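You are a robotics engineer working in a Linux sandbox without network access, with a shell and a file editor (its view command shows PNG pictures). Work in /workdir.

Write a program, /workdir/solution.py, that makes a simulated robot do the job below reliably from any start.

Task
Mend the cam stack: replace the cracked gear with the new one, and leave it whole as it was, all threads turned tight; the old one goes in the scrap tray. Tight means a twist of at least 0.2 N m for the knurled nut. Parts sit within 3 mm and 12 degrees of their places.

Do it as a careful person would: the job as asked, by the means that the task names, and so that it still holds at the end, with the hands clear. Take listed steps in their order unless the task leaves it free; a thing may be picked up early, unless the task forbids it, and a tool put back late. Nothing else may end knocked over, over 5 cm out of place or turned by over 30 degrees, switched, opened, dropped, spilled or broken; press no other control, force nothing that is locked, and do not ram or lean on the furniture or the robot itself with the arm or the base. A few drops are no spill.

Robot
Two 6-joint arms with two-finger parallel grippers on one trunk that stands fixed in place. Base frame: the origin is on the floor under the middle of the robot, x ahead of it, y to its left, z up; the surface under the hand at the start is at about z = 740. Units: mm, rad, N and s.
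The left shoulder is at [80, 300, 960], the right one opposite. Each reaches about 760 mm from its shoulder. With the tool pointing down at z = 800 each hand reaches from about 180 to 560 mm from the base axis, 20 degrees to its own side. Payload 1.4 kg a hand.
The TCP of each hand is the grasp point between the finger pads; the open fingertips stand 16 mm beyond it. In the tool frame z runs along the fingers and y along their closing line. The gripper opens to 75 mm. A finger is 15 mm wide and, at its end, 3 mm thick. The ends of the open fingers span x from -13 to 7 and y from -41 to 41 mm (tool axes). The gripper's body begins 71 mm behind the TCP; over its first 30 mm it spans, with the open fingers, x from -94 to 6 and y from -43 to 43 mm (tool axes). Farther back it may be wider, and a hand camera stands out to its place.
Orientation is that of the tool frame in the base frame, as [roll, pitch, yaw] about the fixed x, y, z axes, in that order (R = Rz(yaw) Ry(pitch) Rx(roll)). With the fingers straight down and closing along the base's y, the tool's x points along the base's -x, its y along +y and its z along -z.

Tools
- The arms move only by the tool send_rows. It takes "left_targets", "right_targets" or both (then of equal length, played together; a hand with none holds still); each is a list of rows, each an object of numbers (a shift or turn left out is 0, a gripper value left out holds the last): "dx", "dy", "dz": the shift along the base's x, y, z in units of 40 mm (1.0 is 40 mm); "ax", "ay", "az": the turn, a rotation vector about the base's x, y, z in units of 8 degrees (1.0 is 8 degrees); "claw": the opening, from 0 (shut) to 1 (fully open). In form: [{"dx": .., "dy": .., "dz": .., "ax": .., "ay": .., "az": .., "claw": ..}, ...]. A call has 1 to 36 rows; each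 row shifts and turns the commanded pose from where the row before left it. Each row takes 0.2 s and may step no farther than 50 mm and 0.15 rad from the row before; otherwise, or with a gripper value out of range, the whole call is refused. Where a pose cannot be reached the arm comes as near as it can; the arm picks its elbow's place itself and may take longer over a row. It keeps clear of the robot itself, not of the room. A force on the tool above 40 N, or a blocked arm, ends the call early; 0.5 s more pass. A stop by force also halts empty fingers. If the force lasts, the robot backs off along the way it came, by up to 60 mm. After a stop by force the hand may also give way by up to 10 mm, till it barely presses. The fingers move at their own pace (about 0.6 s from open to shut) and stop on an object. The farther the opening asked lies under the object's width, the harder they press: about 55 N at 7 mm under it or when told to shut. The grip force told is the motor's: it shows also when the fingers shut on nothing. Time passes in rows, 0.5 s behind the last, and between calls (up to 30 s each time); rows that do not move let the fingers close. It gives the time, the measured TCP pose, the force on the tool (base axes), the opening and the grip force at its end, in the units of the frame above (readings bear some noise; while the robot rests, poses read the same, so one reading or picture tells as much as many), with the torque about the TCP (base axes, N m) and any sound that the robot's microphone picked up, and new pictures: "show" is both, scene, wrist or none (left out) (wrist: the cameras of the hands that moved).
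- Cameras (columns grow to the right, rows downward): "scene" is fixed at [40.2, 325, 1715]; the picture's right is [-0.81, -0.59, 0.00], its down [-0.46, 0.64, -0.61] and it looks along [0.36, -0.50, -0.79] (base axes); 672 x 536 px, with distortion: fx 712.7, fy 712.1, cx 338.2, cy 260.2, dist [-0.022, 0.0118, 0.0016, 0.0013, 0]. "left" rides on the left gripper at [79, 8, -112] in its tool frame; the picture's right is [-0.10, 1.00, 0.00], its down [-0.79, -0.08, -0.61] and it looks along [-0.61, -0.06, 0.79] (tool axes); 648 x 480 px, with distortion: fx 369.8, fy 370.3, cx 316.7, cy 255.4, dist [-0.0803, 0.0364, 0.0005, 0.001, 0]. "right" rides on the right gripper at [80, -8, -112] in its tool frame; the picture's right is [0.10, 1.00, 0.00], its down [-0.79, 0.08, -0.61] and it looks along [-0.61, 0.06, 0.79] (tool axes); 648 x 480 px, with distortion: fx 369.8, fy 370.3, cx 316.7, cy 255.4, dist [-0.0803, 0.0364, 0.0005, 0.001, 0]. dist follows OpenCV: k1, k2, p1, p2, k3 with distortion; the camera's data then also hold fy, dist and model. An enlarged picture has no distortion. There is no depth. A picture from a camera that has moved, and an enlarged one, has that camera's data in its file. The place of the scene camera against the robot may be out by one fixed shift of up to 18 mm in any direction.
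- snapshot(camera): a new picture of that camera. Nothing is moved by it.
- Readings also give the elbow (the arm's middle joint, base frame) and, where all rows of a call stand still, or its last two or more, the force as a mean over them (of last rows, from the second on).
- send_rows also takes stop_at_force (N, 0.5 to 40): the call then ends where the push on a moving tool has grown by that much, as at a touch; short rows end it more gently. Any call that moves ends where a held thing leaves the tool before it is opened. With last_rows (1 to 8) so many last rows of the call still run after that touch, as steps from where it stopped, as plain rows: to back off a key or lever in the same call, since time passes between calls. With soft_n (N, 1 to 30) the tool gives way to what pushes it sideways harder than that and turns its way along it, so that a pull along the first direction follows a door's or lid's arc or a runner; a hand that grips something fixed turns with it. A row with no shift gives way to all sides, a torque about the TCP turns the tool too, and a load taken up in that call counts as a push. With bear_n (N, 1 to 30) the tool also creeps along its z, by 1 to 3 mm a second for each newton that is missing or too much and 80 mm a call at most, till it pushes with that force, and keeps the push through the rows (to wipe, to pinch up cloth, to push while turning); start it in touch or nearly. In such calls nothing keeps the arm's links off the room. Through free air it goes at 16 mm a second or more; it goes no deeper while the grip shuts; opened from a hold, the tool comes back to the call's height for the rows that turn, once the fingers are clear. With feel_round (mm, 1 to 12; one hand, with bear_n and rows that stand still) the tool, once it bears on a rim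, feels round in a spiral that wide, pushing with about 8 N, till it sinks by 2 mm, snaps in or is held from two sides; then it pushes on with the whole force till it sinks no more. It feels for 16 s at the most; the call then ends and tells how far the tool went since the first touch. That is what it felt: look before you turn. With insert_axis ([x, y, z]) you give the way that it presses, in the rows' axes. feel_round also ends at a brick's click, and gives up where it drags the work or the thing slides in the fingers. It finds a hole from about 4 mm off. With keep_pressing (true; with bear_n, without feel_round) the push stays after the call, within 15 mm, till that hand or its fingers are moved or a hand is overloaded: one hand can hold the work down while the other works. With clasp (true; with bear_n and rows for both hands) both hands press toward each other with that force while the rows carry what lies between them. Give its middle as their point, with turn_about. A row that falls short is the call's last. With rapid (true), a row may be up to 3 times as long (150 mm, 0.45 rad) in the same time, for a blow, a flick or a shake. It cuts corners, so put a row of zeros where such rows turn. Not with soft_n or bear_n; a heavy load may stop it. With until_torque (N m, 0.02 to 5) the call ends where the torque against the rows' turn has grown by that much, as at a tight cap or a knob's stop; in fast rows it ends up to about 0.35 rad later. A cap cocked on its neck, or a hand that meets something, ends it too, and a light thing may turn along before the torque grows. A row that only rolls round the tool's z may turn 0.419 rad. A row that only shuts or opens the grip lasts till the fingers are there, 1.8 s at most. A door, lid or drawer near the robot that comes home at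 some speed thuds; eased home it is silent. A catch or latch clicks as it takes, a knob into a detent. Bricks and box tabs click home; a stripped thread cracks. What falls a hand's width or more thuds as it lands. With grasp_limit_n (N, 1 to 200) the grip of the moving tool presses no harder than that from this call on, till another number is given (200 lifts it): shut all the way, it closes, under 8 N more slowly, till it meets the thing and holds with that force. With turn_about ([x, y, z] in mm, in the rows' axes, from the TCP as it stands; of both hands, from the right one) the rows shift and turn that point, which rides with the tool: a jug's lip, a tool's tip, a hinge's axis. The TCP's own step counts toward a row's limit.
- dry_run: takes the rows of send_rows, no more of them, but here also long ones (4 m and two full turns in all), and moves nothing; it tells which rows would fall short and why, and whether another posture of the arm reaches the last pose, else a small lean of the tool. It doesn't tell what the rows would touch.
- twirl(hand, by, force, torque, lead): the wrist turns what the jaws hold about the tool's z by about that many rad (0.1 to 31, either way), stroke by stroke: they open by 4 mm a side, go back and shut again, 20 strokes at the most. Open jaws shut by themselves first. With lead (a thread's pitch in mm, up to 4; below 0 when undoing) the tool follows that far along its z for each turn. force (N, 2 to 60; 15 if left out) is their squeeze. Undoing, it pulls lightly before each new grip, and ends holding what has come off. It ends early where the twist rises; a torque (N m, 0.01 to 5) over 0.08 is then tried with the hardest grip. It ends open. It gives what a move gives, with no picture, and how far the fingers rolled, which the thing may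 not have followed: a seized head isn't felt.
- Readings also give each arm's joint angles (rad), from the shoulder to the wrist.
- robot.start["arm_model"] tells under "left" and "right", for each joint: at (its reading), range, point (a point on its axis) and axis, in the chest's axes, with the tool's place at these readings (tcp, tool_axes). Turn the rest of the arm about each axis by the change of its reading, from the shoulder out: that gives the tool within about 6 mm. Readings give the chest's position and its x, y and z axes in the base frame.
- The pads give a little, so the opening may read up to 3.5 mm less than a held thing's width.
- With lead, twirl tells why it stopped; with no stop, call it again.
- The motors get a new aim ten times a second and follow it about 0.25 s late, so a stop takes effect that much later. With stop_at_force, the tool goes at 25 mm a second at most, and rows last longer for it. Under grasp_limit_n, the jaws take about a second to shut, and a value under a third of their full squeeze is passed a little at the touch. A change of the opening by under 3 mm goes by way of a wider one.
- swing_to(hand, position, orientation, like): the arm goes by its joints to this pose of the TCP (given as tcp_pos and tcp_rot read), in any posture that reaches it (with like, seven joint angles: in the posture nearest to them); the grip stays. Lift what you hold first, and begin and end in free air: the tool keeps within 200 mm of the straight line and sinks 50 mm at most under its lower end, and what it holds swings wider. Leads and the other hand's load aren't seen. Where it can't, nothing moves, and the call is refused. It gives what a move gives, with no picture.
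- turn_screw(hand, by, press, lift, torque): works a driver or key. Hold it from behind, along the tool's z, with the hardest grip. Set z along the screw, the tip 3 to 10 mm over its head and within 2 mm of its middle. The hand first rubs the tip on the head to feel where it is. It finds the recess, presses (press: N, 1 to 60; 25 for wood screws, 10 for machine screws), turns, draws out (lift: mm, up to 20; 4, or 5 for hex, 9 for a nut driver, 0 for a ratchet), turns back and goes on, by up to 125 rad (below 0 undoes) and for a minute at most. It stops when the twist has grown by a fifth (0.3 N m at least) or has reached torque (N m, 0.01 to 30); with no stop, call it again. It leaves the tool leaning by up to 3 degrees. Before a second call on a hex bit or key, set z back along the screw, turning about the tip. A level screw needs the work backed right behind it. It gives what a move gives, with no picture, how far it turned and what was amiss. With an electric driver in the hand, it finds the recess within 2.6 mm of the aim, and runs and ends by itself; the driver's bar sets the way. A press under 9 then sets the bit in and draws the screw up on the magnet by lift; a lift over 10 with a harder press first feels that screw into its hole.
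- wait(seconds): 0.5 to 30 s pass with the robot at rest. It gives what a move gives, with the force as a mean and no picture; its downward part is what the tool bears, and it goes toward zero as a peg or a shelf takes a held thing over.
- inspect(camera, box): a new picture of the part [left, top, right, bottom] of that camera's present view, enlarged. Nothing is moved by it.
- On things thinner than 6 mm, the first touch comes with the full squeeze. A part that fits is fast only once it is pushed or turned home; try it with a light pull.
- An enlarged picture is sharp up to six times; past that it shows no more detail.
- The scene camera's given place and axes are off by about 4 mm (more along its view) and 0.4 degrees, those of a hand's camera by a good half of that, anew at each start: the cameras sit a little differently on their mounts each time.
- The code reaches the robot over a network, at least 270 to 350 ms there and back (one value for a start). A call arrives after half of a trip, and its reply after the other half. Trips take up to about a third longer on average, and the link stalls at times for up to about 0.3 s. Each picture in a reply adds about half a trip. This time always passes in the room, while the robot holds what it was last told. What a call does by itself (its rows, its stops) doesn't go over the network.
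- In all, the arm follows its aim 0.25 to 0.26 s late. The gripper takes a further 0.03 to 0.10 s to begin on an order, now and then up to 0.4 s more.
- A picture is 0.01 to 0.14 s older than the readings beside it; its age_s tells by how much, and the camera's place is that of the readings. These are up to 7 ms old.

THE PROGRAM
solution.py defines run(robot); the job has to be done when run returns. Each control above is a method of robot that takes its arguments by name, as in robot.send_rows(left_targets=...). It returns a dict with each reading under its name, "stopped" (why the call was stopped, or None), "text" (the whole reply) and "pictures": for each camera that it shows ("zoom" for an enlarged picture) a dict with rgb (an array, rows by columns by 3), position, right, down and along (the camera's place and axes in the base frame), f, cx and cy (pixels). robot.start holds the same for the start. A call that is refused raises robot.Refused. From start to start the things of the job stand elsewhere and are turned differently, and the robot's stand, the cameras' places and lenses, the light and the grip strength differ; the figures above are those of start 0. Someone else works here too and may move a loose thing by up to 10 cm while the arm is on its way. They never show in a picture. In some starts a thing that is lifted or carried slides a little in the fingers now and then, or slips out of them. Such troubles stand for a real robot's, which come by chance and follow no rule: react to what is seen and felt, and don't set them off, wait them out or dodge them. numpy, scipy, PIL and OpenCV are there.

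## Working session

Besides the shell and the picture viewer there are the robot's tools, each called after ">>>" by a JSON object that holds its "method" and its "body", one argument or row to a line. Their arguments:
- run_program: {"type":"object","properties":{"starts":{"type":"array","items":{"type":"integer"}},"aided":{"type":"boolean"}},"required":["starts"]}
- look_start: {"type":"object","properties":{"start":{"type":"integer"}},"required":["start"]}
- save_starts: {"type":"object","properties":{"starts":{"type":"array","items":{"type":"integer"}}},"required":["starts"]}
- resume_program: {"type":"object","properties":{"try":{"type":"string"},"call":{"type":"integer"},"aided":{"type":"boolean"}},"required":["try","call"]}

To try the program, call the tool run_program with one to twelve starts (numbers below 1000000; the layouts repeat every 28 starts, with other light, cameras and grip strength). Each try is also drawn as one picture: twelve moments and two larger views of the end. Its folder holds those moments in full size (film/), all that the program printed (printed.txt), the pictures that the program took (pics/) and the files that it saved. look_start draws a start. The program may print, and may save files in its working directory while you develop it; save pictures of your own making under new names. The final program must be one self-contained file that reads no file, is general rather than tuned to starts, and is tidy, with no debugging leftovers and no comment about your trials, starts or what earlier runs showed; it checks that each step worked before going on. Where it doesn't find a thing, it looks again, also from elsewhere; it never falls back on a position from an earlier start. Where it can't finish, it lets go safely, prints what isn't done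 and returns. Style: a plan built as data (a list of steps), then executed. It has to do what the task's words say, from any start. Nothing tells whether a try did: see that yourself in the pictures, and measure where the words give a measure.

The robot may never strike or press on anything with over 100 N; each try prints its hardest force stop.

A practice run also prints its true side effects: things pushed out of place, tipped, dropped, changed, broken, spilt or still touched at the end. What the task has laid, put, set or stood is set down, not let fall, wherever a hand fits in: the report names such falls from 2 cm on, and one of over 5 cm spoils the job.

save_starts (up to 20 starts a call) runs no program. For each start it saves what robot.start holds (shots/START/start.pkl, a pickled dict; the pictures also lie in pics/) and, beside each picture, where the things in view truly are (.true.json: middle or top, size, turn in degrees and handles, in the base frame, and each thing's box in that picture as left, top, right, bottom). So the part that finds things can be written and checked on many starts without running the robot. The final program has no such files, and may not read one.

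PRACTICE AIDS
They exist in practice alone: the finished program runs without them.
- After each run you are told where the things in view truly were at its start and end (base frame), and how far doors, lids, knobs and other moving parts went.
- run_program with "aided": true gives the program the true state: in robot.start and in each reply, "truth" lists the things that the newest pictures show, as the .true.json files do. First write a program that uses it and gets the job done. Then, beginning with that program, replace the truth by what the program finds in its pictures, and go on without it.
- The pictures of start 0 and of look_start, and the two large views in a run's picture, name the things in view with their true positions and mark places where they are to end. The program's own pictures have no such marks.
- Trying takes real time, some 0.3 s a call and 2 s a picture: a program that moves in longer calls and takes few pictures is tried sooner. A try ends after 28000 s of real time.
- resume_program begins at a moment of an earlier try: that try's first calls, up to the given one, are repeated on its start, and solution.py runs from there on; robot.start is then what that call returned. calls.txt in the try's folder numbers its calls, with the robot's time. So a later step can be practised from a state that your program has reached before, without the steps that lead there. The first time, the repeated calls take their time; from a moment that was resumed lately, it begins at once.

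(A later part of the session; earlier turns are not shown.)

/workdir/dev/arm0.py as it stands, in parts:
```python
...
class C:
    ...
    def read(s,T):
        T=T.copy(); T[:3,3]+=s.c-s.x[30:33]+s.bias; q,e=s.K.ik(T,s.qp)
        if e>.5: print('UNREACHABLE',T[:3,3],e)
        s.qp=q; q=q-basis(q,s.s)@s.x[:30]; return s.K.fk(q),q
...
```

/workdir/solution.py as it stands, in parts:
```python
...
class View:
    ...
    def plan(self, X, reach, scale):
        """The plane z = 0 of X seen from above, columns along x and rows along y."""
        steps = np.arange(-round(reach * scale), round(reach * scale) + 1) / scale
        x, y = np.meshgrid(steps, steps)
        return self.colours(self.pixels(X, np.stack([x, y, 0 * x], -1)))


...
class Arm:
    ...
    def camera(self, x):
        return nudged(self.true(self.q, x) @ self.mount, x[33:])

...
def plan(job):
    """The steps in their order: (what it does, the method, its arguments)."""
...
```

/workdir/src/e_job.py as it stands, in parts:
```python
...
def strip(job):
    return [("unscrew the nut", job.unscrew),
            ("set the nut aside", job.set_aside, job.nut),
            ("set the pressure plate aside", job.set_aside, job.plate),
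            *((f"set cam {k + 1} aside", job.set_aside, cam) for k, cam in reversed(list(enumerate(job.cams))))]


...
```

```bash
cd /workdir; cat > tmp/tw.py <<'E'
import glob,re,sys
for f in sorted(glob.glob('runs/03[4-9]_*/out.txt')+glob.glob('runs/040_*/out.txt')):
    L=open(f,errors='replace').read().split('\n')
    on=False;seq=[];res=[]
    for l in L:
        if l.startswith('==='):
            if on and seq: res.append(' '.join(seq)); seq=[]
            on='tighten' in l
        if not on:
            if l.startswith('CHECK'): res.append(l[:70])
            continue
        if 'grasp_limit_n\': 200' in l: seq.append('|G')
        m=re.search(r'send n(\d+) .*Mz (\S+)',l)
        if m and seq and seq[-1]!='.': 
            if 'claw' not in l and m.group(1) in('1','2'): seq.append(('r' if m.group(1)=='1' else '')+m.group(2))
        if l.strip().startswith('E '): seq.append('E'+l.split()[1][0]); seq.append('.')
    if res: print(f.split('/')[1]); [print('    ',r) for r in res]
E
python3 tmp/tw.py | cut -c1-420
```

```text
034_start107
     |G 0.14 0.21 0.16 0.28 0.21 0.48 r0.48
     CHECK True -7.7 71 142 -98 -98 -92 -92 -92 -91 -91 xyz 0,0,864 0,0,853
     |G 0.03 0.00 0.04 0.05 0.04 0.01 0.05 0.00 0.03 0.04 0.01 0.06 0.06 0.04 0.03 0.05 0.01 0.05 0.04 0.01 0.04 0.07 0.06 0.02 0.03 0.01 0.03 0.04 0.06 -0.01 0.06 0.07 0.01 0.07 0.04 0.02 0.01 -0.01 |G 0.05 0.03 0.00 0.06 0.04 0.06 0.01 0.04 0.10 0.04 0.04 0.06 0.06 -0.01 0.02 0.06 0.04 0.03 0.04 0.05 0.07 0.07 0.03 0.08 0.02 0.02 0.00 0.04 0.05 0.04 0.04 0.03 0.05 0.04 0.01 0.02 0.06 0.02 0.04 |G 0.03 0.01 0.00 0.0
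     CHECK False -0.4 116 175 -90 -90 -90 -90 -90 -90 -88 xyz 0,0,865 0,0,8
037_start209
     |G 0.07 0.03 0.02 0.01 0.00 0.02 0.03 0.02 -0.01 0.01 0.03 0.08 0.01 0.03 0.03 0.03 0.02 0.07 0.04 0.03 0.00 0.00 -0.03 0.08 0.07 -0.01 0.06 0.04 0.04 0.05 0.01 0.00 0.04 0.04 0.03 0.05 0.06 EF . |G 0.02 0.03 0.06 0.02 0.04 0.03 0.10 0.04 0.07 0.09 -0.02 0.05 0.03 -0.04 0.07 0.03 0.04 0.06 0.55 r0.42 ET .
037_start212
     |G 0.06 0.07 0.04 0.06 0.07 0.07 0.04 0.04 0.06 0.05 0.03 0.06 0.05 0.06 0.05 0.05 0.01 0.08 0.02 0.03 0.06 0.02 0.04 0.06 0.07 0.05 0.03 0.02 0.05 0.02 0.08 0.02 0.05 0.09 0.00 0.06 EF . |G 0.03 0.00 0.06 0.00 0.04 0.01 0.05 0.05 0.05 0.04 0.05 0.03 0.05 0.02 0.05 0.03 0.03 0.04 0.01 0.04 0.01 0.05 0.08 0.03 0.05 0.04 0.03 0.11 0.09 0.10 0.11 0.10 0.18 0.13 0.16 0.18 0.17 EF . |G 0.19 0.24 0.22 0.18 0.18 0.23 0
037_start222
     |G 0.02 0.04 0.11 0.06 0.04 0.03 0.03 0.06 0.04 0.01 0.06 0.02 0.07 0.06 0.08 0.04 0.05 0.04 0.06 0.07 0.06 0.07 0.06 0.04 0.08 -0.02 0.05 0.06 0.04 0.01 0.05 0.05 0.04 0.08 0.02 0.06 0.02 EF . |G 0.04 0.04 0.04 0.06 0.02 0.02 0.05 0.09 0.01 0.06 0.09 0.05 0.05 0.02 0.03 0.04 0.03 0.07 0.06 0.02 0.00 0.06 0.06 0.03 0.07 0.04 -0.02 0.07 0.06 0.04 0.02 0.02 0.04 0.06 0.00 0.07 0.07 EF . |G 0.01 0.01 0.05 0.06 0.06
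037_start224
     |G 0.04 0.05 0.00 0.03 0.06 0.05 0.02 0.06 0.00 0.03 0.06 0.08 0.04 0.04 0.05 0.06 0.06 0.07 0.04 0.05 0.08 0.08 0.03 0.07 0.03 0.05 0.03 0.05 0.06 0.05 0.01 0.01 0.05 0.06 0.03 0.02 0.02 EF . |G 0.00 0.05 0.05 0.06 0.03 0.00 0.06 0.07 0.03 0.07 0.06 0.05 0.03 0.07 0.06 0.06 0.06 0.06 0.01 0.09 0.07 0.04 0.06 0.07 0.23 0.45 r0.43 ET .
037_start225
     |G 0.06 0.04 0.04 0.01 0.03 0.05 0.07 0.02 0.02 0.05 0.04 0.02 0.06 0.05 0.05 0.06 0.09 0.02 0.07 0.03 0.02 0.00 0.07 0.02 0.07 0.06 0.03 0.02 0.03 0.04 0.06 0.03 0.04 0.01 0.08 0.01 EF . |G 0.06 0.09 0.06 0.05 0.03 -0.01 0.06 0.02 0.07 0.09 0.04 0.05 0.05 0.07 0.01 0.01 0.05 0.03 0.05 0.03 0.03 0.00 0.07 0.07 0.06 0.03 0.03 0.05 0.07 0.02 0.03 0.00 0.08 0.06 0.05 -0.02 EF . |G 0.04 0.04 -0.01 0.05 0.05 0.02 0.0
037_start226
     |G 0.05 0.06 0.02 0.06 0.03 0.05 0.07 0.01 0.00 0.02 0.06 0.05 0.07 0.02 0.04 0.05 0.04 0.00 0.03 0.00 0.07 0.06 0.03 0.01 0.05 0.05 0.02 0.06 0.02 0.08 -0.01 -0.02 0.03 0.08 0.08 0.06 EF . |G 0.00 0.01 0.03 0.03 0.00 0.06 0.02 0.05 0.02 0.04 0.02 0.05 0.06 0.08 0.04 0.03 0.04 0.09 0.08 0.06 0.04 0.07 0.07 0.01 0.02 0.08 0.03 0.03 0.02 0.05 0.05 0.02 0.03 0.04 0.03 0.06 EF . |G 0.01 0.02 0.04 0.02 0.05 0.00 0.00
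037_start227
     |G 0.02 0.05 0.06 0.05 0.05 0.06 0.05 0.07 0.08 0.06 0.01 0.06 0.08 0.07 0.02 0.02 0.03 0.05 0.03 0.03 0.03 0.05 0.04 0.02 0.04 0.02 0.04 0.05 0.03 0.08 0.02 0.06 0.05 0.03 0.05 0.06 0.04 EF . |G 0.01 0.01 0.04 0.03 0.03 0.06 0.07 0.05 0.01 0.05 0.07 0.01 0.05 0.04 0.07 0.03 0.08 0.05 0.10 0.02 0.06 0.06 0.06 0.03 0.20 0.50 r0.48 ET .
040_start215
     |G 0.07 0.03 0.04 0.03 0.06 0.01 0.05 0.03 0.00 0.05 0.02 0.05 0.00 0.03 0.00 0.06 0.03 0.03 0.06 0.03 0.03 0.03 0.04 0.01 0.07 0.04 0.02 0.04 0.04 0.00 0.04 0.03 0.03 EF . |G 0.03 0.05 0.03 0.04 0.05 0.11 0.05 0.03 0.00 0.04 0.04 0.03 0.05 0.03 0.05 0.02 0.03 0.04 0.02 0.03 0.03 0.04 0.02 0.06 0.00 0.03 0.05 0.06 0.04 0.05 0.08 0.06 0.03 EF . |G 0.04 0.01 0.04 0.02 0.07 0.03 0.04 0.03 0.04 0.03 0.09 0.04 0.07 -
     CHECK False -0.2 -30 -87 -90 -90 -90 -90 -90 -90 -90 xyz 0,0,865 0,0,8
040_start229
     |G 0.08 0.03 0.00 0.06 0.04 0.05 0.05 0.05 0.03 -0.01 0.02 0.03 0.08 0.04 0.03 0.07 0.02 0.09 0.07 0.05 0.05 0.01 0.07 0.04 0.00 0.00 -0.02 0.06 0.09 0.05 0.05 0.06 0.05 0.03 0.05 EF . |G 0.01 0.02 0.02 0.02 0.02 0.07 -0.01 -0.01 0.06 0.05 0.01 0.03 0.01 0.06 0.03 0.00 0.02 0.03 0.05 0.07 0.01 0.01 0.05 -0.01 0.06 0.02 0.02 0.03 0.02 0.06 0.04 0.03 0.03 0.02 0.01 EF . |G 0.02 0.03 -0.02 0.05 0.00 0.05 0.44 r0.36
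     CHECK True -17.5 -142 -139 -108 -102 -99 -98 -98 -98 -91 xyz 0,0,864 0
040_start232
     |G 0.03 0.00 0.09 0.05 0.05 0.04 -0.03 0.02 0.01 0.03 0.10 0.05 0.00 0.04 0.04 0.07 0.03 0.04 0.01 -0.01 0.04 0.04 0.02 0.05 0.02 0.00 0.07 0.07 0.04 0.05 0.02 0.06 0.02 0.04 0.11 -0.01 EF . |G -0.01 0.01 -0.01 0.08 0.08 0.06 0.03 0.00 0.01 0.04 0.04 0.02 0.05 0.02 0.13 0.08 0.07 0.09 0.08 0.06 0.00 0.01 0.00 0.08 0.11 0.03 0.06 0.02 0.02 0.03 0.03 0.02 -0.02 0.03 0.07 -0.02 EF . |G 0.02 0.05 -0.01 0.05 0.03 0.0
     CHECK False -1.2 -106 -77 -91 -94 -90 -90 -90 -90 -91 xyz 0,0,865 0,0,
```

```bash
cd /workdir; cat > tmp/tw.py <<'E'
import glob,re,sys
for f in sorted(glob.glob('runs/02[5-9]_*/out.txt')+glob.glob('runs/03[0-9]_*/out.txt')+glob.glob('runs/040_*/out.txt')):
    L=open(f,errors='replace').read().split('\n')
    on=False;seq=[];res=[]
    def flush():
        global seq
        if seq:
            v=[(i,x) for i,x in enumerate(seq) if x[0] not in '|E' and float(x.lstrip('r'))>0.15]
            i=max(0,v[0][0]-1) if v else len(seq)
            res.append(' '.join(seq[i:])[:330]); seq=[]
    for l in L:
        if l.startswith('==='):
            flush()
            on='tighten' in l
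        if l.startswith(('CHECK','TIGHT')): flush(); res.append(l[:80])
        if not on: continue
        if 'grasp_limit_n\': 200' in l: seq.append('|G')
        m=re.search(r'send n(\d+) .*Mz (\S+)',l)
        if m and seq: 
            if 'claw' not in l and m.group(1) in('1','2'): seq.append(('r' if m.group(1)=='1' else '')+m.group(2).replace('0.','.'))
        if l.strip().startswith('E '): seq.append('E'+l.split()[1][0])
    flush()
    if res and f>'runs/033': print(f.split('/')[1]); [print('    ',r) for r in res]
E
python3 tmp/tw.py
```

```text
033_start107
     |G .22 .12 .23 .20 .20 .24 .25 .43 r.44
     TIGHT 71 142 -97 -97 -93 -92 -92 -92 -91 xyz 0,0,864 0,0,853 0,-1,845 0,-1,835
     CHECK False -7.0 71 142 -97 -97 -93 -92 -92 -92 -91 xyz 0,0,864 0,0,853 0,-1,845
034_start107
     .14 .21 .16 .28 .21 .48 r.48
     TIGHT 71 142 -98 -98 -92 -92 -92 -91 -91 xyz 0,0,864 0,0,853 0,-1,845 0,-1,835
     CHECK True -7.7 71 142 -98 -98 -92 -92 -92 -91 -91 xyz 0,0,864 0,0,853 0,-1,845 
     .05 .25 .48 r.46
     TIGHT 116 175 -90 -90 -90 -90 -90 -90 -88 xyz 0,0,865 0,0,854 0,-1,845 0,0,835
     CHECK False -0.4 116 175 -90 -90 -90 -90 -90 -90 -88 xyz 0,0,865 0,0,854 0,-1,84
037_start209
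     .06 .55 r.42 ET
     TIGHT -64 -80 -90 -90 -89 -90 -90 -90 -90 xyz 0,0,865 0,0,854 0,0,845 0,0,835
037_start212
     .10 .18 .13 .16 .18 .17 EF -.04 -.02 |G .19 .24 .22 .18 .18 .23 .19 .27 .24 .24 .18 .26 .22 .23 .21 .27 .23 .21 .26 .24 .21 .20 .19 .29 .26 .23 .23 .25 .24 .27 .24 .21 .23 .24 .23 .26 .31 .74 r.60 ET
     TIGHT 85 -135 -108 -102 -95 -94 -94 -94 -91 xyz 0,0,864 0,0,854 0,-2,845 0,0,835
037_start222
     .08 .50 r.47 ET
     TIGHT -58 -76 -90 -90 -90 -90 -90 -90 -90 xyz 0,0,865 0,0,854 0,-1,845 0,0,835
037_start224
     .07 .23 .45 r.43 ET
     TIGHT -102 -80 -88 -90 -90 -90 -91 -90 -90 xyz 0,0,865 0,0,854 0,-1,845 0,-1,835
037_start225
     .03 .37 .50 r.45 ET
     TIGHT -103 -82 -89 -90 -90 -90 -90 -90 -91 xyz 0,0,865 0,0,854 0,-1,845 0,0,835
037_start226
     .05 .46 r.41 ET
     TIGHT -67 -84 -90 -90 -90 -90 -90 -90 -90 xyz 0,0,865 0,0,854 0,-1,845 0,0,835
037_start227
     .03 .20 .50 r.48 ET
     TIGHT -116 -79 -91 -91 -91 -91 -91 -91 -91 xyz 0,0,865 0,0,854 0,-1,845 0,0,835
040_start215
     .08 .43 r.38 .56 r.48 ET
     TIGHT -30 -87 -90 -90 -90 -90 -90 -90 -90 xyz 0,0,865 0,0,854 0,0,845 0,0,835
     CHECK False -0.2 -30 -87 -90 -90 -90 -90 -90 -90 -90 xyz 0,0,865 0,0,854 0,0,845
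040_start229
     .05 .44 r.36 .26 .09 .16 .19 .23 .12 .13 .19 .11 .20 .16 .26 .19 .17 .26 .32 .23 .23 .23 .15 .22 .29 .21 .22 .24 .23 .26 .19 .27 .27 .21 .25 .22 .25 .20 .27 .26 .29 .28 .23 .21 .23 .23 .28 .26 .25 .24 .25 .27 .26 .33 .21 .21 .25 .25 .41 r.35 .57 r.55 ET
     TIGHT -142 -139 -108 -102 -99 -98 -98 -98 -91 xyz 0,0,864 0,0,854 0,-2,845 0,0,8
     CHECK True -17.5 -142 -139 -108 -102 -99 -98 -98 -98 -91 xyz 0,0,864 0,0,854 0,-
040_start232
     .05 .62 r.55 ET
     TIGHT -106 -77 -91 -94 -90 -90 -90 -90 -91 xyz 0,0,865 0,0,854 0,-1,845 0,0,835
     CHECK False -1.2 -106 -77 -91 -94 -90 -90 -90 -90 -91 xyz 0,0,865 0,0,854 0,-1,8
```

```bash
cd /workdir; mv dev/extra.py tmp/extra_upset_cams.py; ./mk.sh final; python3 -m py_compile solution.py && echo ok; awk 'length>120' solution.py | wc -l; python3 -m pyflakes solution.py 2>&1 | head; grep -n "open(\|pickle\|imwrite\|truth" solution.py; cp -r src src_041; cp solution.py tmp/final_v2.py; cat src/a_geo.py src/b_parts.py
```

```text
ok
0
python3.13: No module named pyflakes
from copy import copy
from dataclasses import dataclass

import cv2
import numpy as np
from scipy.spatial.transform import Rotation

inv, norm, rad = np.linalg.inv, np.linalg.norm, np.radians


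# ---------------------------------------------------------------- geometry

def pose(p=(0, 0, 0), R=np.eye(3)):
    T = np.eye(4)
    T[:3, :3], T[:3, 3] = R, p
    return T


def turn(v):
    return cv2.Rodrigues(np.array(v, float))[0]


def turn_of(R):
    return Rotation.from_matrix(R).as_rotvec()


def euler(degrees):
    return Rotation.from_euler("xyz", degrees, degrees=True).as_matrix()


def apply(T, P):
    return np.asarray(P, float) @ T[:3, :3].T + T[:3, 3]


def nudged(T, d):
    """T shifted by d[:3] and turned by d[3:], both in its own axes."""
    return T @ pose(d[:3], turn(d[3:]))


def offset(A, B):
    """The nudge that takes A to B."""
    D = inv(A) @ B
    return np.r_[D[:3, 3], turn_of(D[:3, :3])]


def wrap(degrees):
    return (degrees + 180) % 360 - 180


def flat(x, y, z, yaw=0):
    return pose((x, y, z), euler((0, 0, yaw)))


def yaw_of(T):
    return np.degrees(np.arctan2(T[1, 0], T[0, 0]))


def tilt_of(T):
    return np.degrees(np.arccos(np.clip(T[2, 2], -1, 1)))


def hand_axes(heading, lean):
    """Fingers down, the camera looking along heading, the fingertips leaning that way by lean."""
    return euler((0, -lean, heading)) @ np.diag([-1.0, 1, -1])


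def between(A, B, share):
    return pose(A[:3, 3] + share * (B[:3, 3] - A[:3, 3]),
                turn(share * turn_of(B[:3, :3] @ A[:3, :3].T)) @ A[:3, :3])


def jacobian(f, x, steps):
    y = f(x)
    return np.array([(f(x + d) - y) / s for d, s in zip(np.diag(steps), steps)]).T


class Links:
    """Kinematics of one arm: a swivel, three parallel joints, a side joint and a roll."""
    JOINTS = [0, 1, 3, 4, 5, 6]

    def __init__(self, start, hand):
        model = start["arm_model"][hand]
        q, self.range, point = (np.array(model[k])[self.JOINTS] for k in ("at", "range", "point"))
        self.base = np.round(start["chest position"]) + [*point[0, :2], point[1, 2]]
        plane = (point - [*point[0, :2], point[1, 2]]) @ turn((0, 0, q[0]))
        upper, fore = np.diff(plane[1:4, ::2], axis=0)
        self.shoulder, self.upper, self.fore = plane[1, 0], norm(upper), norm(fore)
        self.bend = np.arctan2(*fore) - q[1] - q[2]
        self.wrist = (plane[4, ::2] - plane[3, ::2]) @ [np.sin(q[1:4].sum()), np.cos(q[1:4].sum())]
        self.tool = np.zeros(3)
        T = self.forward(q)
        self.tool = (np.round(start["chest position"]) + model["tcp"] - T[:3, 3]) @ T[:3, :3]

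    def forward(self, q):
        a = np.array([q[1], q[1] + q[2] + self.bend, q[1] + q[2] + q[3]])
        lengths = np.array([self.upper, self.fore, self.wrist])
        swivel = turn((0, 0, q[0]))
        R = swivel @ turn((0, a[2], 0)) @ turn((q[4] - np.pi / 2, 0, 0)) @ turn((0, 0, q[5]))
        wrist = swivel @ [self.shoulder + lengths @ np.sin(a), 0, lengths @ np.cos(a)]
        return pose(self.base + wrist + R @ self.tool, R)

    def inverse(self, T):
        """The joint angles with the elbow up; a pose too far off gives a straight arm."""
        w = T[:3, 3] - T[:3, :3] @ self.tool - self.base
        swivel = np.arctan2(w[1], w[0])
        R = turn((0, 0, -swivel)) @ T[:3, :3]
        pitch = np.arctan2(R[0, 2], R[2, 2]) % (2 * np.pi)
        u = np.hypot(w[0], w[1]) - self.shoulder - self.wrist * np.sin(pitch)
        v = w[2] - self.wrist * np.cos(pitch)
        elbow = np.arccos(np.clip((u * u + v * v - self.upper ** 2 - self.fore ** 2)
                                  / (2 * self.upper * self.fore), -1, 1))
        lift = np.arctan2(u, v) - np.arctan2(self.fore * np.sin(elbow),
                                             self.upper + self.fore * np.cos(elbow))
        return np.array([swivel, lift, elbow - self.bend, pitch - lift - elbow + self.bend,
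                         np.pi / 2 - np.arcsin(R[1, 2]), np.arctan2(R[1, 0], R[1, 1])])

    def margin(self, q):
        """Degrees left before a joint's end or a straight elbow."""
        return np.degrees(min(*(q - self.range[:, 0]), *(self.range[:, 1] - q), q[2] + self.bend - 0.35))

    def within(self, q):
        low, high = self.range[:, 0] + rad(2.5), self.range[:, 1] - rad(2.5)
        low[2] = 0.39 - self.bend
        return np.clip(q, low, high)


# ---------------------------------------------------------------- the kit
# The stack's frame has the base's axes, its origin on the floor under the shaft, the key toward -x.
# A part's frame lies in the middle of its top face, its keyway toward -x.

TABLE, TRAY_FLOOR, BASE_TOP, BOSS, POST_TOP = 740.0, 744.0, 748.0, 774.0, 794.0
KEY_TOP, SHOULDER, THREAD_TOP, STUD_TOP = 848.0, 858.0, 865.0, 873.0
PITCH = 1.25
KIT_BORDER, RIGHT_BORDER = 240.0, -350.0
MAT, METAL = np.array([124.0, 139.0, 111.0]), (160, 156, 150)


def loop(points, z=0.0):
    """A closed line in a level plane, with its inside to the left."""
    return np.c_[points, np.full(len(points), z)]


def circle(radius, z=0.0, count=60):
    angles = np.arange(count) * 2 * np.pi / count
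    return loop(np.c_[np.cos(angles) * radius, np.sin(angles) * radius], z)


def oblong(x, y, corner):
    ring = circle(1, count=24) @ turn((0, 0, -0.13))
    return corner * ring + np.sign(ring) * (x - corner, y - corner, 0)


def lobed(radii, lobes, phase=0.0, profile=()):
    """A rim that goes from each lobe (0, 1) down to the next hollow (1, 0) by the profile's points."""
    angles = np.arange(0, 360, 0.5)
    share = np.interp(abs(wrap((angles - phase) * lobes)) / 180, *zip((0, 1), *profile, (1, 0)))
    return circle(np.interp(share, (0, 1), radii), count=len(angles))


def box(x, y, z):
    return np.array([(a, b, c) for a in x for b in y for c in z], float)


def tube(radius, low, high):
    return np.r_[circle(radius, low, 16), circle(radius, high, 16)]


def sampled(line, step):
    """Points along an open line, and its direction at each."""
    along = np.r_[0, np.cumsum(norm(np.diff(line, axis=0), axis=1))]
    s = np.arange(step / 2, along[-1], step)
    P, before, after = (np.array([np.interp(s + d, along, c) for c in line.T]).T for d in (0, -step / 3, step / 3))
    return P, (after - before) / norm(after - before, axis=1)[:, None]


def closed(line):
    return np.r_[line, line[:1]]


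@dataclass(eq=False)
class Shape:
    """A flat thing: its colour in half shade, how deep its wall shows, the rim of its top, the holes and
    marks on it, and how far it may swing round when it is handled."""
    name: str
    colour: tuple
    height: float
    wall: float
    rim: np.ndarray
    marks: list
    period: float = 360
    yaw_step: float = 3
    swing: float = 15
    shine: float = 0.9

    @property
    def radius(self):
        return norm(self.rim, axis=1).max()

    @property
    def body(self):
        return tube(self.radius + 1, -self.height, 0)

    def edges(self, eye):
        """Points on the edges that show from there, and their directions."""
        step = self.radius / 40
        P, D = sampled(closed(self.rim), step)
        foot = P - (0, 0, self.wall)
        sight = (eye - foot)[:, :2] / norm((eye - foot)[:, :2], axis=1)[:, None]
        near = (sight[:, 0] * D[:, 1] - sight[:, 1] * D[:, 0] > 0.3) & ((foot[:, :2] * sight).sum(1) > 0)
        near &= self.wall > 0
        lines = [(P, D), (foot[near], D[near]), *(sampled(closed(mark[::-1]), step) for mark in self.marks)]
        return [np.concatenate(column) for column in zip(*lines)]


BASE = loop([(-37, -62), (53, -62), (53, 62), (-37, 62)])
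WORM = [*(box((28, 44), ends, (BASE_TOP, POST_TOP)) for ends in ((-43, -29), (29, 43))),
        *(apply(pose((36, 0, 782), euler((90, 0, 0))), tube(r, -half, half)) for r, half in ((9, 16), (4.5, 51)))]
KEYED_HOLE = loop([(-5.9, -2.7), *np.roll(circle(6.5)[:, :2], 25, 0)[:51], (-5.9, 2.7), (-9.3, 2.7), (-9.3, -2.7)])
ARROW = loop([(-16.8, -2.9), (-10.4, 0), (-16.8, 2.9)])

CAMS = [Shape(name + " cam", colour, 10, 7, lobed((20.85, 23.85), *lobes), [KEYED_HOLE, ARROW])
        for name, colour, *lobes in (("red", (125, 37, 33), 9, 30, [(0.375, 1), (0.6, 0)]),
                                     ("blue", (33, 52, 88), 3, 30, [(0.2, 0.92), (0.8, 0.08)]),
                                     ("yellow", (145, 117, 29), 4, 45, [(0.33, 0.87), (0.67, 0.5)]),
                                     ("green", (37, 80, 43), 4, 0, [(0.6, 1), (0.845, 0)]),
                                     ("black", (38, 36, 34), 6, 30),
                                     ("orange", (132, 64, 26), 5, 54, [(0.44, 1), (0.555, 0)]))]
OLD_GEAR, NEW_GEAR = (Shape(name, colour, 16, 12, lobed((24, 26), 40), [KEYED_HOLE], yaw_step=1.5, swing=4)
                      for name, colour in (("cracked gear", (95, 72, 39)), ("new gear", (165, 160, 147))))
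PLATE = Shape("pressure plate", (115, 111, 103), 8, 0, circle(16.8, -1.15, 360), [circle(7, -0.3, 360)],
              yaw_step=360, shine=1.0)
NUT = Shape("knurled nut", (95, 72, 19), 15, 9.7, lobed((12, 13), 20), [circle(4.25)], period=18, shine=1.5)
HUB = 8.0
NUT_BODY = np.r_[tube(12.8, -NUT.wall, 0), circle(HUB, -NUT.height, 16)]
TRAY = Shape("scrap tray", (165, 48, 43), 22, 22, oblong(54, 44, 8), [], period=180)
```

```bash
cd /workdir; cat src/c_vision.py
```

```text
# ---------------------------------------------------------------- vision

MOUNT = pose((79.56, -7.77, -111.8), euler((-37.72, 0, 84.4)))
FINGER = np.array([(16, -6, 2.0), (12, -8.8, 2.58), (4, -16.21, 3.96), (-4, -21.5, 5.35), (-12, -26.7, 6.82),
                   (-28, -37, 13.44), (-44, -47, 20.07), (-64, -60, 29)])   # tool z, far edge x, thickness
FINGER_FRONT, UNDERSIDE, OPEN = 7.49, -63.8, 75.0
HAND_BODY = np.r_[box(np.linspace(-97, 12, 6), np.linspace(-50, 50, 5), [UNDERSIDE]),
                  box((-85, -37, 12), (-45, 0, 45), range(-100, -250, -35)),
                  box((35, 60), (-20, 5), (-110, -135)),
                  apply(MOUNT, box((-22, 0, 22), (-20, 0, 20), (-35, 5)))]


def greenness(rgb):
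    r, g, b = np.moveaxis(np.log(rgb + 4), -1, 0)
    return g - (r + b) / 2


def likeness(rgb, colour, shine=0.65):
    """1 for that colour, even if lighter or darker by shine (a logarithm); toward 0 for others."""
    d = np.log((rgb + 10) / np.add(colour, 10))
    light = d.mean(-1)
    return np.exp(-((d - light[..., None]) ** 2).sum(-1) / 0.06 - (light / shine) ** 4)


def is_mat(rgb):
    return (abs(greenness(rgb) - greenness(MAT)) < 0.065) & (likeness(rgb, MAT, 0.9) > 0.1)


def is_metal(rgb):
    return (abs(greenness(rgb) - 0.03) < 0.065) & (likeness(rgb, METAL) > 0.1)


def blurred(image, sigma):
    return cv2.GaussianBlur(image.astype(np.float32), (0, 0), sigma)


def colour_balance(rgb):
    """The gains that give the mat, the largest green thing in view, its own colour."""
    rgb = blurred(rgb, 2)
    green = np.where(rgb.mean(2) > 60, greenness(rgb), 0)
    counts, bins = np.histogram(green, np.arange(0.07, 0.35, 0.01))
    return MAT / rgb[abs(green - bins[np.argmax(counts)] - 0.005) < 0.02].mean(0)


def fingers(gap):
    """For each finger, its cuts from tip to root, each as four corners in the tool's frame."""
    return [[box((x, FINGER_FRONT), side * (gap / 2 + np.array([0, thick])), [z]) for z, x, thick in FINGER]
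            for side in (-1, 1)]


class View:
    """A picture of the hand's camera. T is the camera's pose as far as it is known."""

    def __init__(self, picture, balance):
        self.f = np.array([picture["f"], picture["fy"]])
        self.middle = np.array([picture["cx"], picture["cy"]])
        self.dist = picture["dist"]
        axes = np.array([picture[k] for k in ("right", "down", "along")]).T
        self.T = pose(picture["position"], Rotation.from_matrix(axes).as_matrix())
        self.rgb = blurred(picture["rgb"] * balance, 0.7)

    def pixels(self, X, P):
        C = apply(inv(self.T) @ X, P)
        x, y = np.moveaxis(C[..., :2] / np.maximum(C[..., 2:], 5), -1, 0)
        k1, k2, p1, p2, k3 = self.dist
        r = np.minimum(x * x + y * y, 2)
        g = 1 + r * (k1 + r * (k2 + r * k3))
        return self.middle + self.f * np.stack([x * g + 2 * p1 * x * y + p2 * (r + 2 * x * x),
                                                y * g + 2 * p2 * x * y + p1 * (r + 2 * y * y)], -1)

    def colours(self, uv):
        """NaN outside the picture and where it is hidden."""
        return cv2.remap(self.rgb, uv.astype(np.float32), None, cv2.INTER_LINEAR, borderValue=[np.nan] * 3)

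    def eye(self, X):
        return apply(inv(X), self.T[:3, 3])

    def without(self, X, bodies):
        """The same view less what these convex bodies cover. Both share one T."""
        covered = np.zeros(self.rgb.shape[:2], np.uint8)
        for corners in bodies:
            cv2.fillConvexPoly(covered, cv2.convexHull(self.pixels(X, corners).round().astype(np.int32)), 1)
        view = copy(self)
        view.rgb = np.where(cv2.dilate(covered, np.ones((3, 3)))[..., None], np.float32("nan"), self.rgb)
        return view

    def plan(self, X, reach, scale):
        """The plane z = 0 of X seen from above, columns along x and rows along y."""
        steps = np.arange(-round(reach * scale), round(reach * scale) + 1) / scale
        x, y = np.meshgrid(steps, steps)
        return self.colours(self.pixels(X, np.stack([x, y, 0 * x], -1)))


def any_edge(rgb):
    return norm(rgb[:, 2:] - rgb[:, :-2], axis=2) / (rgb[:, 1:-1].mean(2) + 30) / 1.25


def finger_edge(rgb):
    grey = rgb.mean(2)
    return (grey[:, 2:] - grey[:, :-2]) / 150 * (np.roll(grey, 6, 1)[:, 1:-1] < 90)


def base_edge(rgb):
    green = greenness(rgb)
    found = np.roll(is_metal(rgb), 7, 1) & np.roll(abs(green - greenness(MAT)) < 0.065, -7, 1)
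    return 3 * (green[:, 2:] - green[:, :-2]) * cv2.dilate(found.astype(np.uint8), np.ones((1, 9)))[:, 1:-1]


def seek_edges(view, X, P, D, reach, strength):
    """Across each model edge, the place of the picture's edge: (shown, found, pixels, normals)."""
    uv = view.pixels(X, P)
    t = view.pixels(X, P + 0.1 * D) - uv
    normal = np.c_[-t[:, 1], t[:, 0]] / norm(t, axis=1)[:, None]
    s = np.arange(-reach - 4.5, reach + 4.6, 0.5)
    rgb = view.colours(uv[:, None] + normal[:, None] * s[:, None])
    value, s = np.maximum(np.nan_to_num(strength(rgb)), 0), s[1:-1]
    peak = 8 + np.argmax((value * np.exp(-(s / reach) ** 2 / 2))[:, 8:-8], axis=1)
    window = peak[:, None] + np.arange(-4, 5)
    near = np.take_along_axis(value, window, 1)
    weight = np.maximum(near - near[:, 4:5] / 2, 1e-9)
    shown = ~np.isnan(rgb[:, len(s) // 2 - 4:len(s) // 2 + 7, 0]).any(1)
    found = (near[:, 4] > 0.03) & (near[:, 4] >= near[:, 3:6].max(1))
    found &= ~np.isnan(np.take_along_axis(rgb[..., 0], window + 1, 1)).any(1)
    return shown, found, uv + normal * ((weight * s[window]).sum(1) / weight.sum(1))[:, None], normal


@dataclass
class Fit:
    """A pose that was measured, the covariance of a nudge to it, and how well the edges bear it out."""
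    X: np.ndarray
    cov: np.ndarray
    count: int
    share: float


def fit_edges(view, X0, edges, strength, reaches, spread):
    """Move a model's edges onto the picture's. They may all be off to one side by a hair."""
    eye = view.eye(X0)
    scale = view.f[0] / norm(edges(eye)[0] - eye, axis=1).mean()
    spread = np.r_[spread, 0.1]
    x = np.zeros(7)
    for reach in reaches:
        P, D = edges(view.eye(nudged(X0, x[:6])))
        reach = max(2.0, reach * scale)
        shown, found, uv, normal = seek_edges(view, nudged(X0, x[:6]), P, D, reach, strength)

        def misses(x):
            return ((view.pixels(nudged(X0, x[:6]), P[found]) - uv[found]) * normal[found]).sum(1) + x[6] * scale

        J = jacobian(misses, x, spread / 1000)
        for _ in range(5):
            miss = misses(x)
            weight = 1 / (1 + (4 * miss / reach) ** 2) / max(1, 0.35 * scale) ** 2
            H = J.T * weight @ J + np.diag(spread ** -2)
            x = x - np.linalg.solve(H, J.T * weight @ miss + x / spread ** 2)
    good = abs(misses(x)) < max(1, 0.3 * scale)
    looked_for = (shown & found).sum() + (shown & ~found).sum() / 2
    return Fit(nudged(X0, x[:6]), inv(H)[:6, :6], good.sum(), (good & shown[found]).sum() / max(looked_for, 1))


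def fit_mount(view):
    """The camera's pose on the gripper, from the outlines of the wide open fingers."""
    z, far, thick = FINGER[1:-1].T
    lines = []
    for side in (-1, 1):
        lines.append(np.c_[0 * z + FINGER_FRONT, side * (OPEN / 2 + thick), z][::-side])
        lines.append(np.c_[far, 0 * z + side * OPEN / 2, z][:5][::side])
    P, D = (np.concatenate(column) for column in zip(*(sampled(apply(inv(MOUNT), line), 1.5) for line in lines)))
    fit = fit_edges(view, view.T, lambda eye: (P, D), finger_edge, (5, 3, 2, 1, 1), [2.5] * 3 + [0.004] * 3)
    return MOUNT @ inv(fit.X) @ view.T


def base_edges(eye):
    """The outline of the base plate, whose edges are rounded by 2 mm."""
    P, D = sampled(closed(BASE), 2.0)
    straight = norm(P[:, None] - BASE, axis=2).min(1) > 4.5
    P, D = P[straight], D[straight]
    out = np.cross(D, (0, 0, 1))
    axis = P - 2 * out - (0, 0, 2)
    side = np.cross(D, eye - axis)
    side /= norm(side, axis=1)[:, None]
    return axis + 2 * np.where(side[:, 2:] > 0, side, out), D


def fit_base(view, X, reaches=(4, 2.5, 1.5, 1.5)):
    return fit_edges(view, X, base_edges, base_edge, reaches, [15] * 3 + [0.08] * 3)


def drawn(lines, half, scale):
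    """An image of filled lines, each given with its grey, around the origin."""
    image = np.zeros((2 * half + 1, 2 * half + 1), np.uint8)
    for line, grey in lines:
        cv2.fillPoly(image, [np.int32((line[:, :2] * scale + half) * 16)], grey, cv2.LINE_AA, 4)
    return image.astype(np.float32)


def shows(rgb):
    return ~np.isnan(rgb[..., 0])


def summed(image, kernel):
    return cv2.filter2D(image.astype(np.float32), -1, kernel.astype(np.float32), borderType=cv2.BORDER_CONSTANT)


def mean_over(values, shown, kernel, least=0.4):
    """At each place, the mean of the values that show under the kernel."""
    return summed(np.where(shown, values, 0), kernel) / np.maximum(summed(shown, kernel), least * kernel.sum())


def peak_of(score, scale):
    row, column = np.unravel_index(np.argmax(score), score.shape)
    return score[row, column], *(np.array([column, row]) - len(score) // 2) / scale


def spot_base(view, X, reach):
    """The grey plate on the mat with the many-coloured stack over it, anywhere within reach of X."""
    low, high = (view.plan(X @ flat(0, 0, z), reach + 70, 0.5) for z in (0, 70))
    inside, around = (drawn([(BASE + by * np.sign(BASE), grey) for by, grey in zip(band, (1, 0))], 45, 0.5)
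                      for band in ((-2, -22), (16, 4)))
    score = mean_over(is_metal(low), shows(low), inside, 0.6) * mean_over(is_mat(low), shows(low), around, 0.6) ** 2
    score *= blurred(np.where(shows(high), ~is_mat(high) & ~is_metal(high), 0.5), 4)
    score, x, y = peak_of(score, 0.5)
    return X @ flat(x, y, 0), score


def is_free(view, X, radius):
    """Whether nothing but mat shows within radius of X."""
    rgb = view.plan(X, radius, 1)
    disc = (drawn([(circle(radius), 1)], radius, 1) > 0) & shows(rgb)
    return disc.sum() > radius ** 2 and is_mat(rgb)[disc].mean() > 0.97


def grain(image, floor):
    """The direction of edges as two channels of the doubled angle, with strengths up to 1."""
    gx, gy = (np.atleast_3d(cv2.Sobel(image, -1, *d, scale=1 / 8)) for d in ((1, 0), (0, 1)))
    total = (gx * gx + gy * gy).sum(2) + floor ** 2
    return (gx * gx - gy * gy).sum(2) / total, 2 * (gx * gy).sum(2) / total


def edge_field(rgb):
    return np.array(grain(blurred(np.log(rgb + 30), 0.8), 0.012))


def edge_match(field, drawing, floor=40):
    """At each place, how well the picture's edges run along those of the drawing."""
    model = grain(blurred(drawing, 0.8), floor)
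    weight = np.hypot(*model)
    match = sum(map(summed, np.nan_to_num(field), model))
    return match / np.maximum(summed(~np.isnan(field[0]), weight), weight.sum() / 2)


def spot_part(view, shape, X, reach, turned):
    """The best match of a thing's top in the plane of X, within reach and turned by so many degrees at most."""
    eye = view.eye(X)
    scale = np.clip(0.8 * view.f[0] / norm(eye), 1, 3) if reach < 40 else 1.0
    wall = shape.wall if reach < 40 and shape is TRAY else 0
    half = round((shape.radius + wall + 3) * scale)
    rgb = view.plan(X, reach + half / scale, scale)
    face = drawn([(0.9 * shape.rim, 1), *((1.2 * mark, 0) for mark in shape.marks)], half, scale)
    colour = np.sqrt(mean_over(likeness(rgb, shape.colour, shape.shine), shows(rgb), face).clip(0))
    field = edge_field(rgb)
    turned = min(turned, shape.period / 2)
    step = shape.yaw_step if reach < 40 else 12
    best = (0, 0, 0, 0)
    for yaw in np.arange(-(turned // step), turned // step + 1) * step:
        rim, *marks = (apply(flat(0, 0, 0, yaw), line) for line in (shape.rim, *shape.marks))
        lines = [(rim + (eye - rim) * wall / (eye[2] + wall), 127), (rim, 255), *((mark, 0) for mark in marks)]
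        score = edge_match(field, drawn(lines, half, scale)) * colour
        best = max(best, (*peak_of(score[half:-half, half:-half], scale), yaw))
    return X @ flat(best[1], best[2], 0, best[3]), best[0]


def arrow_contrast(view, X):
    """How far the arrow of a cam at X stands out from its face, as a logarithm. The underside has none."""
    points = np.array([[(-15.7, 0, 0), (-14.5, 0, 0), (-13.3, 0, 0)], [(-15, -7, 0), (-15, 7, 0), (-11, 9, 0)]])
    arrow, face = np.log(view.colours(view.pixels(X, points)).mean(2) + 5)
    return abs(arrow - np.median(face)).min()


def brass(rgb):
    """The nut's colour, or the glare of a lamp on it."""
    return (likeness(rgb, NUT.colour, NUT.shine) > 0.1) | ((rgb[..., 0] > 180) & (rgb[..., 0] > rgb[..., 1]))


def spot_nut(view, X, reach):
    """A brass thing of the nut's size, however it lies, within reach of X."""
    rgb = view.plan(X, reach + 28, 1)
    inside, around = drawn([(circle(9), 1)], 28, 1), drawn([(circle(27), 1), (circle(21), 0)], 28, 1)
    colour = brass(rgb)
    score = mean_over(colour, shows(rgb), inside, 0.6) * mean_over(~colour, shows(rgb), around) ** 4
    score, x, y = peak_of(blurred(score, 2), 1)
    return X @ flat(x, y, 0), score


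def nut_drawing(X, eye, half, scale):
    """The nut at X as it shows from the eye in the plane z = 0, painted from back to front."""
    def cover(*rings):
        P = apply(X, np.concatenate(rings))
        return cv2.convexHull(np.float32(eye + (P - eye) * eye[2] / (eye[2] - P[:, 2:]))[:, :2].copy())[:, 0]

    top, neck = (closed(circle(12.6, z, 40)) for z in (0, -NUT.wall))
    root, foot = (circle(HUB, z) for z in (-NUT.wall, -NUT.height))
    view = apply(inv(X), eye)
    hub = (cover(root, foot), 90)
    knurl = [(cover(top[k:k + 2], neck[k:k + 2]), 200 if k % 2 else 130) for k in np.argsort(top[:-1] @ view)]
    if view[2] > 0:
        return drawn([hub, *knurl, (cover(top), 255), (cover(circle(4.25)), 60)], half, scale)
    hole = circle(4.25, -NUT.height)
    return drawn([*knurl, (cover(neck), 255), hub, (cover(foot), 200), (cover(hole), 60)], half, scale)


def lies_of_nut(view, X, reach=16):
    """(score, pose) for each way in which the nut may lie near X: upright, on its face, askew or on its side."""
    X, scale, half = flat(*X[:2, 3], TABLE + 10), 2, 72
    eye, rgb = view.eye(X), view.plan(X, reach + half / scale, scale)
    field, shown, colour = edge_field(rgb), shows(rgb), brass(rgb)
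    lies = []
    for tilt, yaw in [(0, 0), (180, 0), *((tilt, yaw) for tilt in (47, 90) for yaw in range(0, 360, 15))]:
        Y = pose(R=euler((0, tilt, yaw))) @ flat(0, 0, NUT.wall / 2)
        Y[2, 3] -= apply(Y, NUT_BODY)[:, 2].min() + 10
        drawing = nut_drawing(Y, eye, half, scale)
        inside = np.uint8(drawing > 30)
        around = cv2.dilate(inside, np.ones((13, 13))) - inside
        outline = mean_over(colour, shown, inside, 0.7) * mean_over(~colour, shown, around)
        score = outline ** 3 * edge_match(field, drawing, 10)
        score, x, y = peak_of(score[half:-half, half:-half], scale)
        lies.append((score, X @ flat(x, y, 0) @ Y))
    return lies


def fit_part(view, shape, X):
    """A thing's pose by its edges. How far off it is, its size tells only roughly."""
    fit = fit_edges(view, X, shape.edges, any_edge, (1.2, 0.8, 0.5), [8, 8, 8, 0.15, 0.15, 0.2])
    eye = view.eye(fit.X)
    doubt = 0.4 * norm(eye) / view.f[0] * eye / shape.radius
    fit.cov[:3, :3] += np.outer(doubt, doubt)
    return fit


def blend(X, spread, fit, loose):
    """X, known to within spread, corrected by a fit. A fit far off means that a loose thing has shifted."""
    d, P = offset(X, fit.X), np.diag(np.square(spread))
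    if loose and d @ np.linalg.solve(P + 2 * fit.cov, d) > 18:
        P = P + np.diag([5, 5, 5, 0.15, 0.15, 0]) ** 2
    return nudged(X, P @ np.linalg.solve(P + 2 * fit.cov, d))
```

```bash
cd /workdir; python3 - <<'E'
s=open('src/a_geo.py').read()
if not s.startswith('"""'):
    s='''"""Mend the cam stack: replace its cracked gear with the new one.

One arm does the work, guided by its hand camera. It takes the stack apart onto the mat, lays the cracked
gear in the scrap tray, threads the new gear and the other parts on again in their order, and tightens
the nut. plan() lists the steps; each checks its result and is tried anew after a trouble.
Lengths are in mm; headings, leans and yaws are in degrees.
"""
'''+s
    open('src/a_geo.py','w').write(s)
E
./mk.sh final; python3 -m py_compile solution.py && python3 -c "import solution; print('ok')"; rm -rf src_041; cp -r src src_041; cp solution.py tmp/final_v2.py; head -14 solution.py
```

```text
ok
"""Mend the cam stack: replace its cracked gear with the new one.

One arm does the work, guided by its hand camera. It takes the stack apart onto the mat, lays the cracked
gear in the scrap tray, threads the new gear and the other parts on again in their order, and tightens
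the nut. plan() lists the steps; each checks its result and is tried anew after a trouble.
Lengths are in mm; headings, leans and yaws are in degrees.
"""
from copy import copy
from dataclasses import dataclass

import cv2
import numpy as np
from scipy.spatial.transform import Rotation
```

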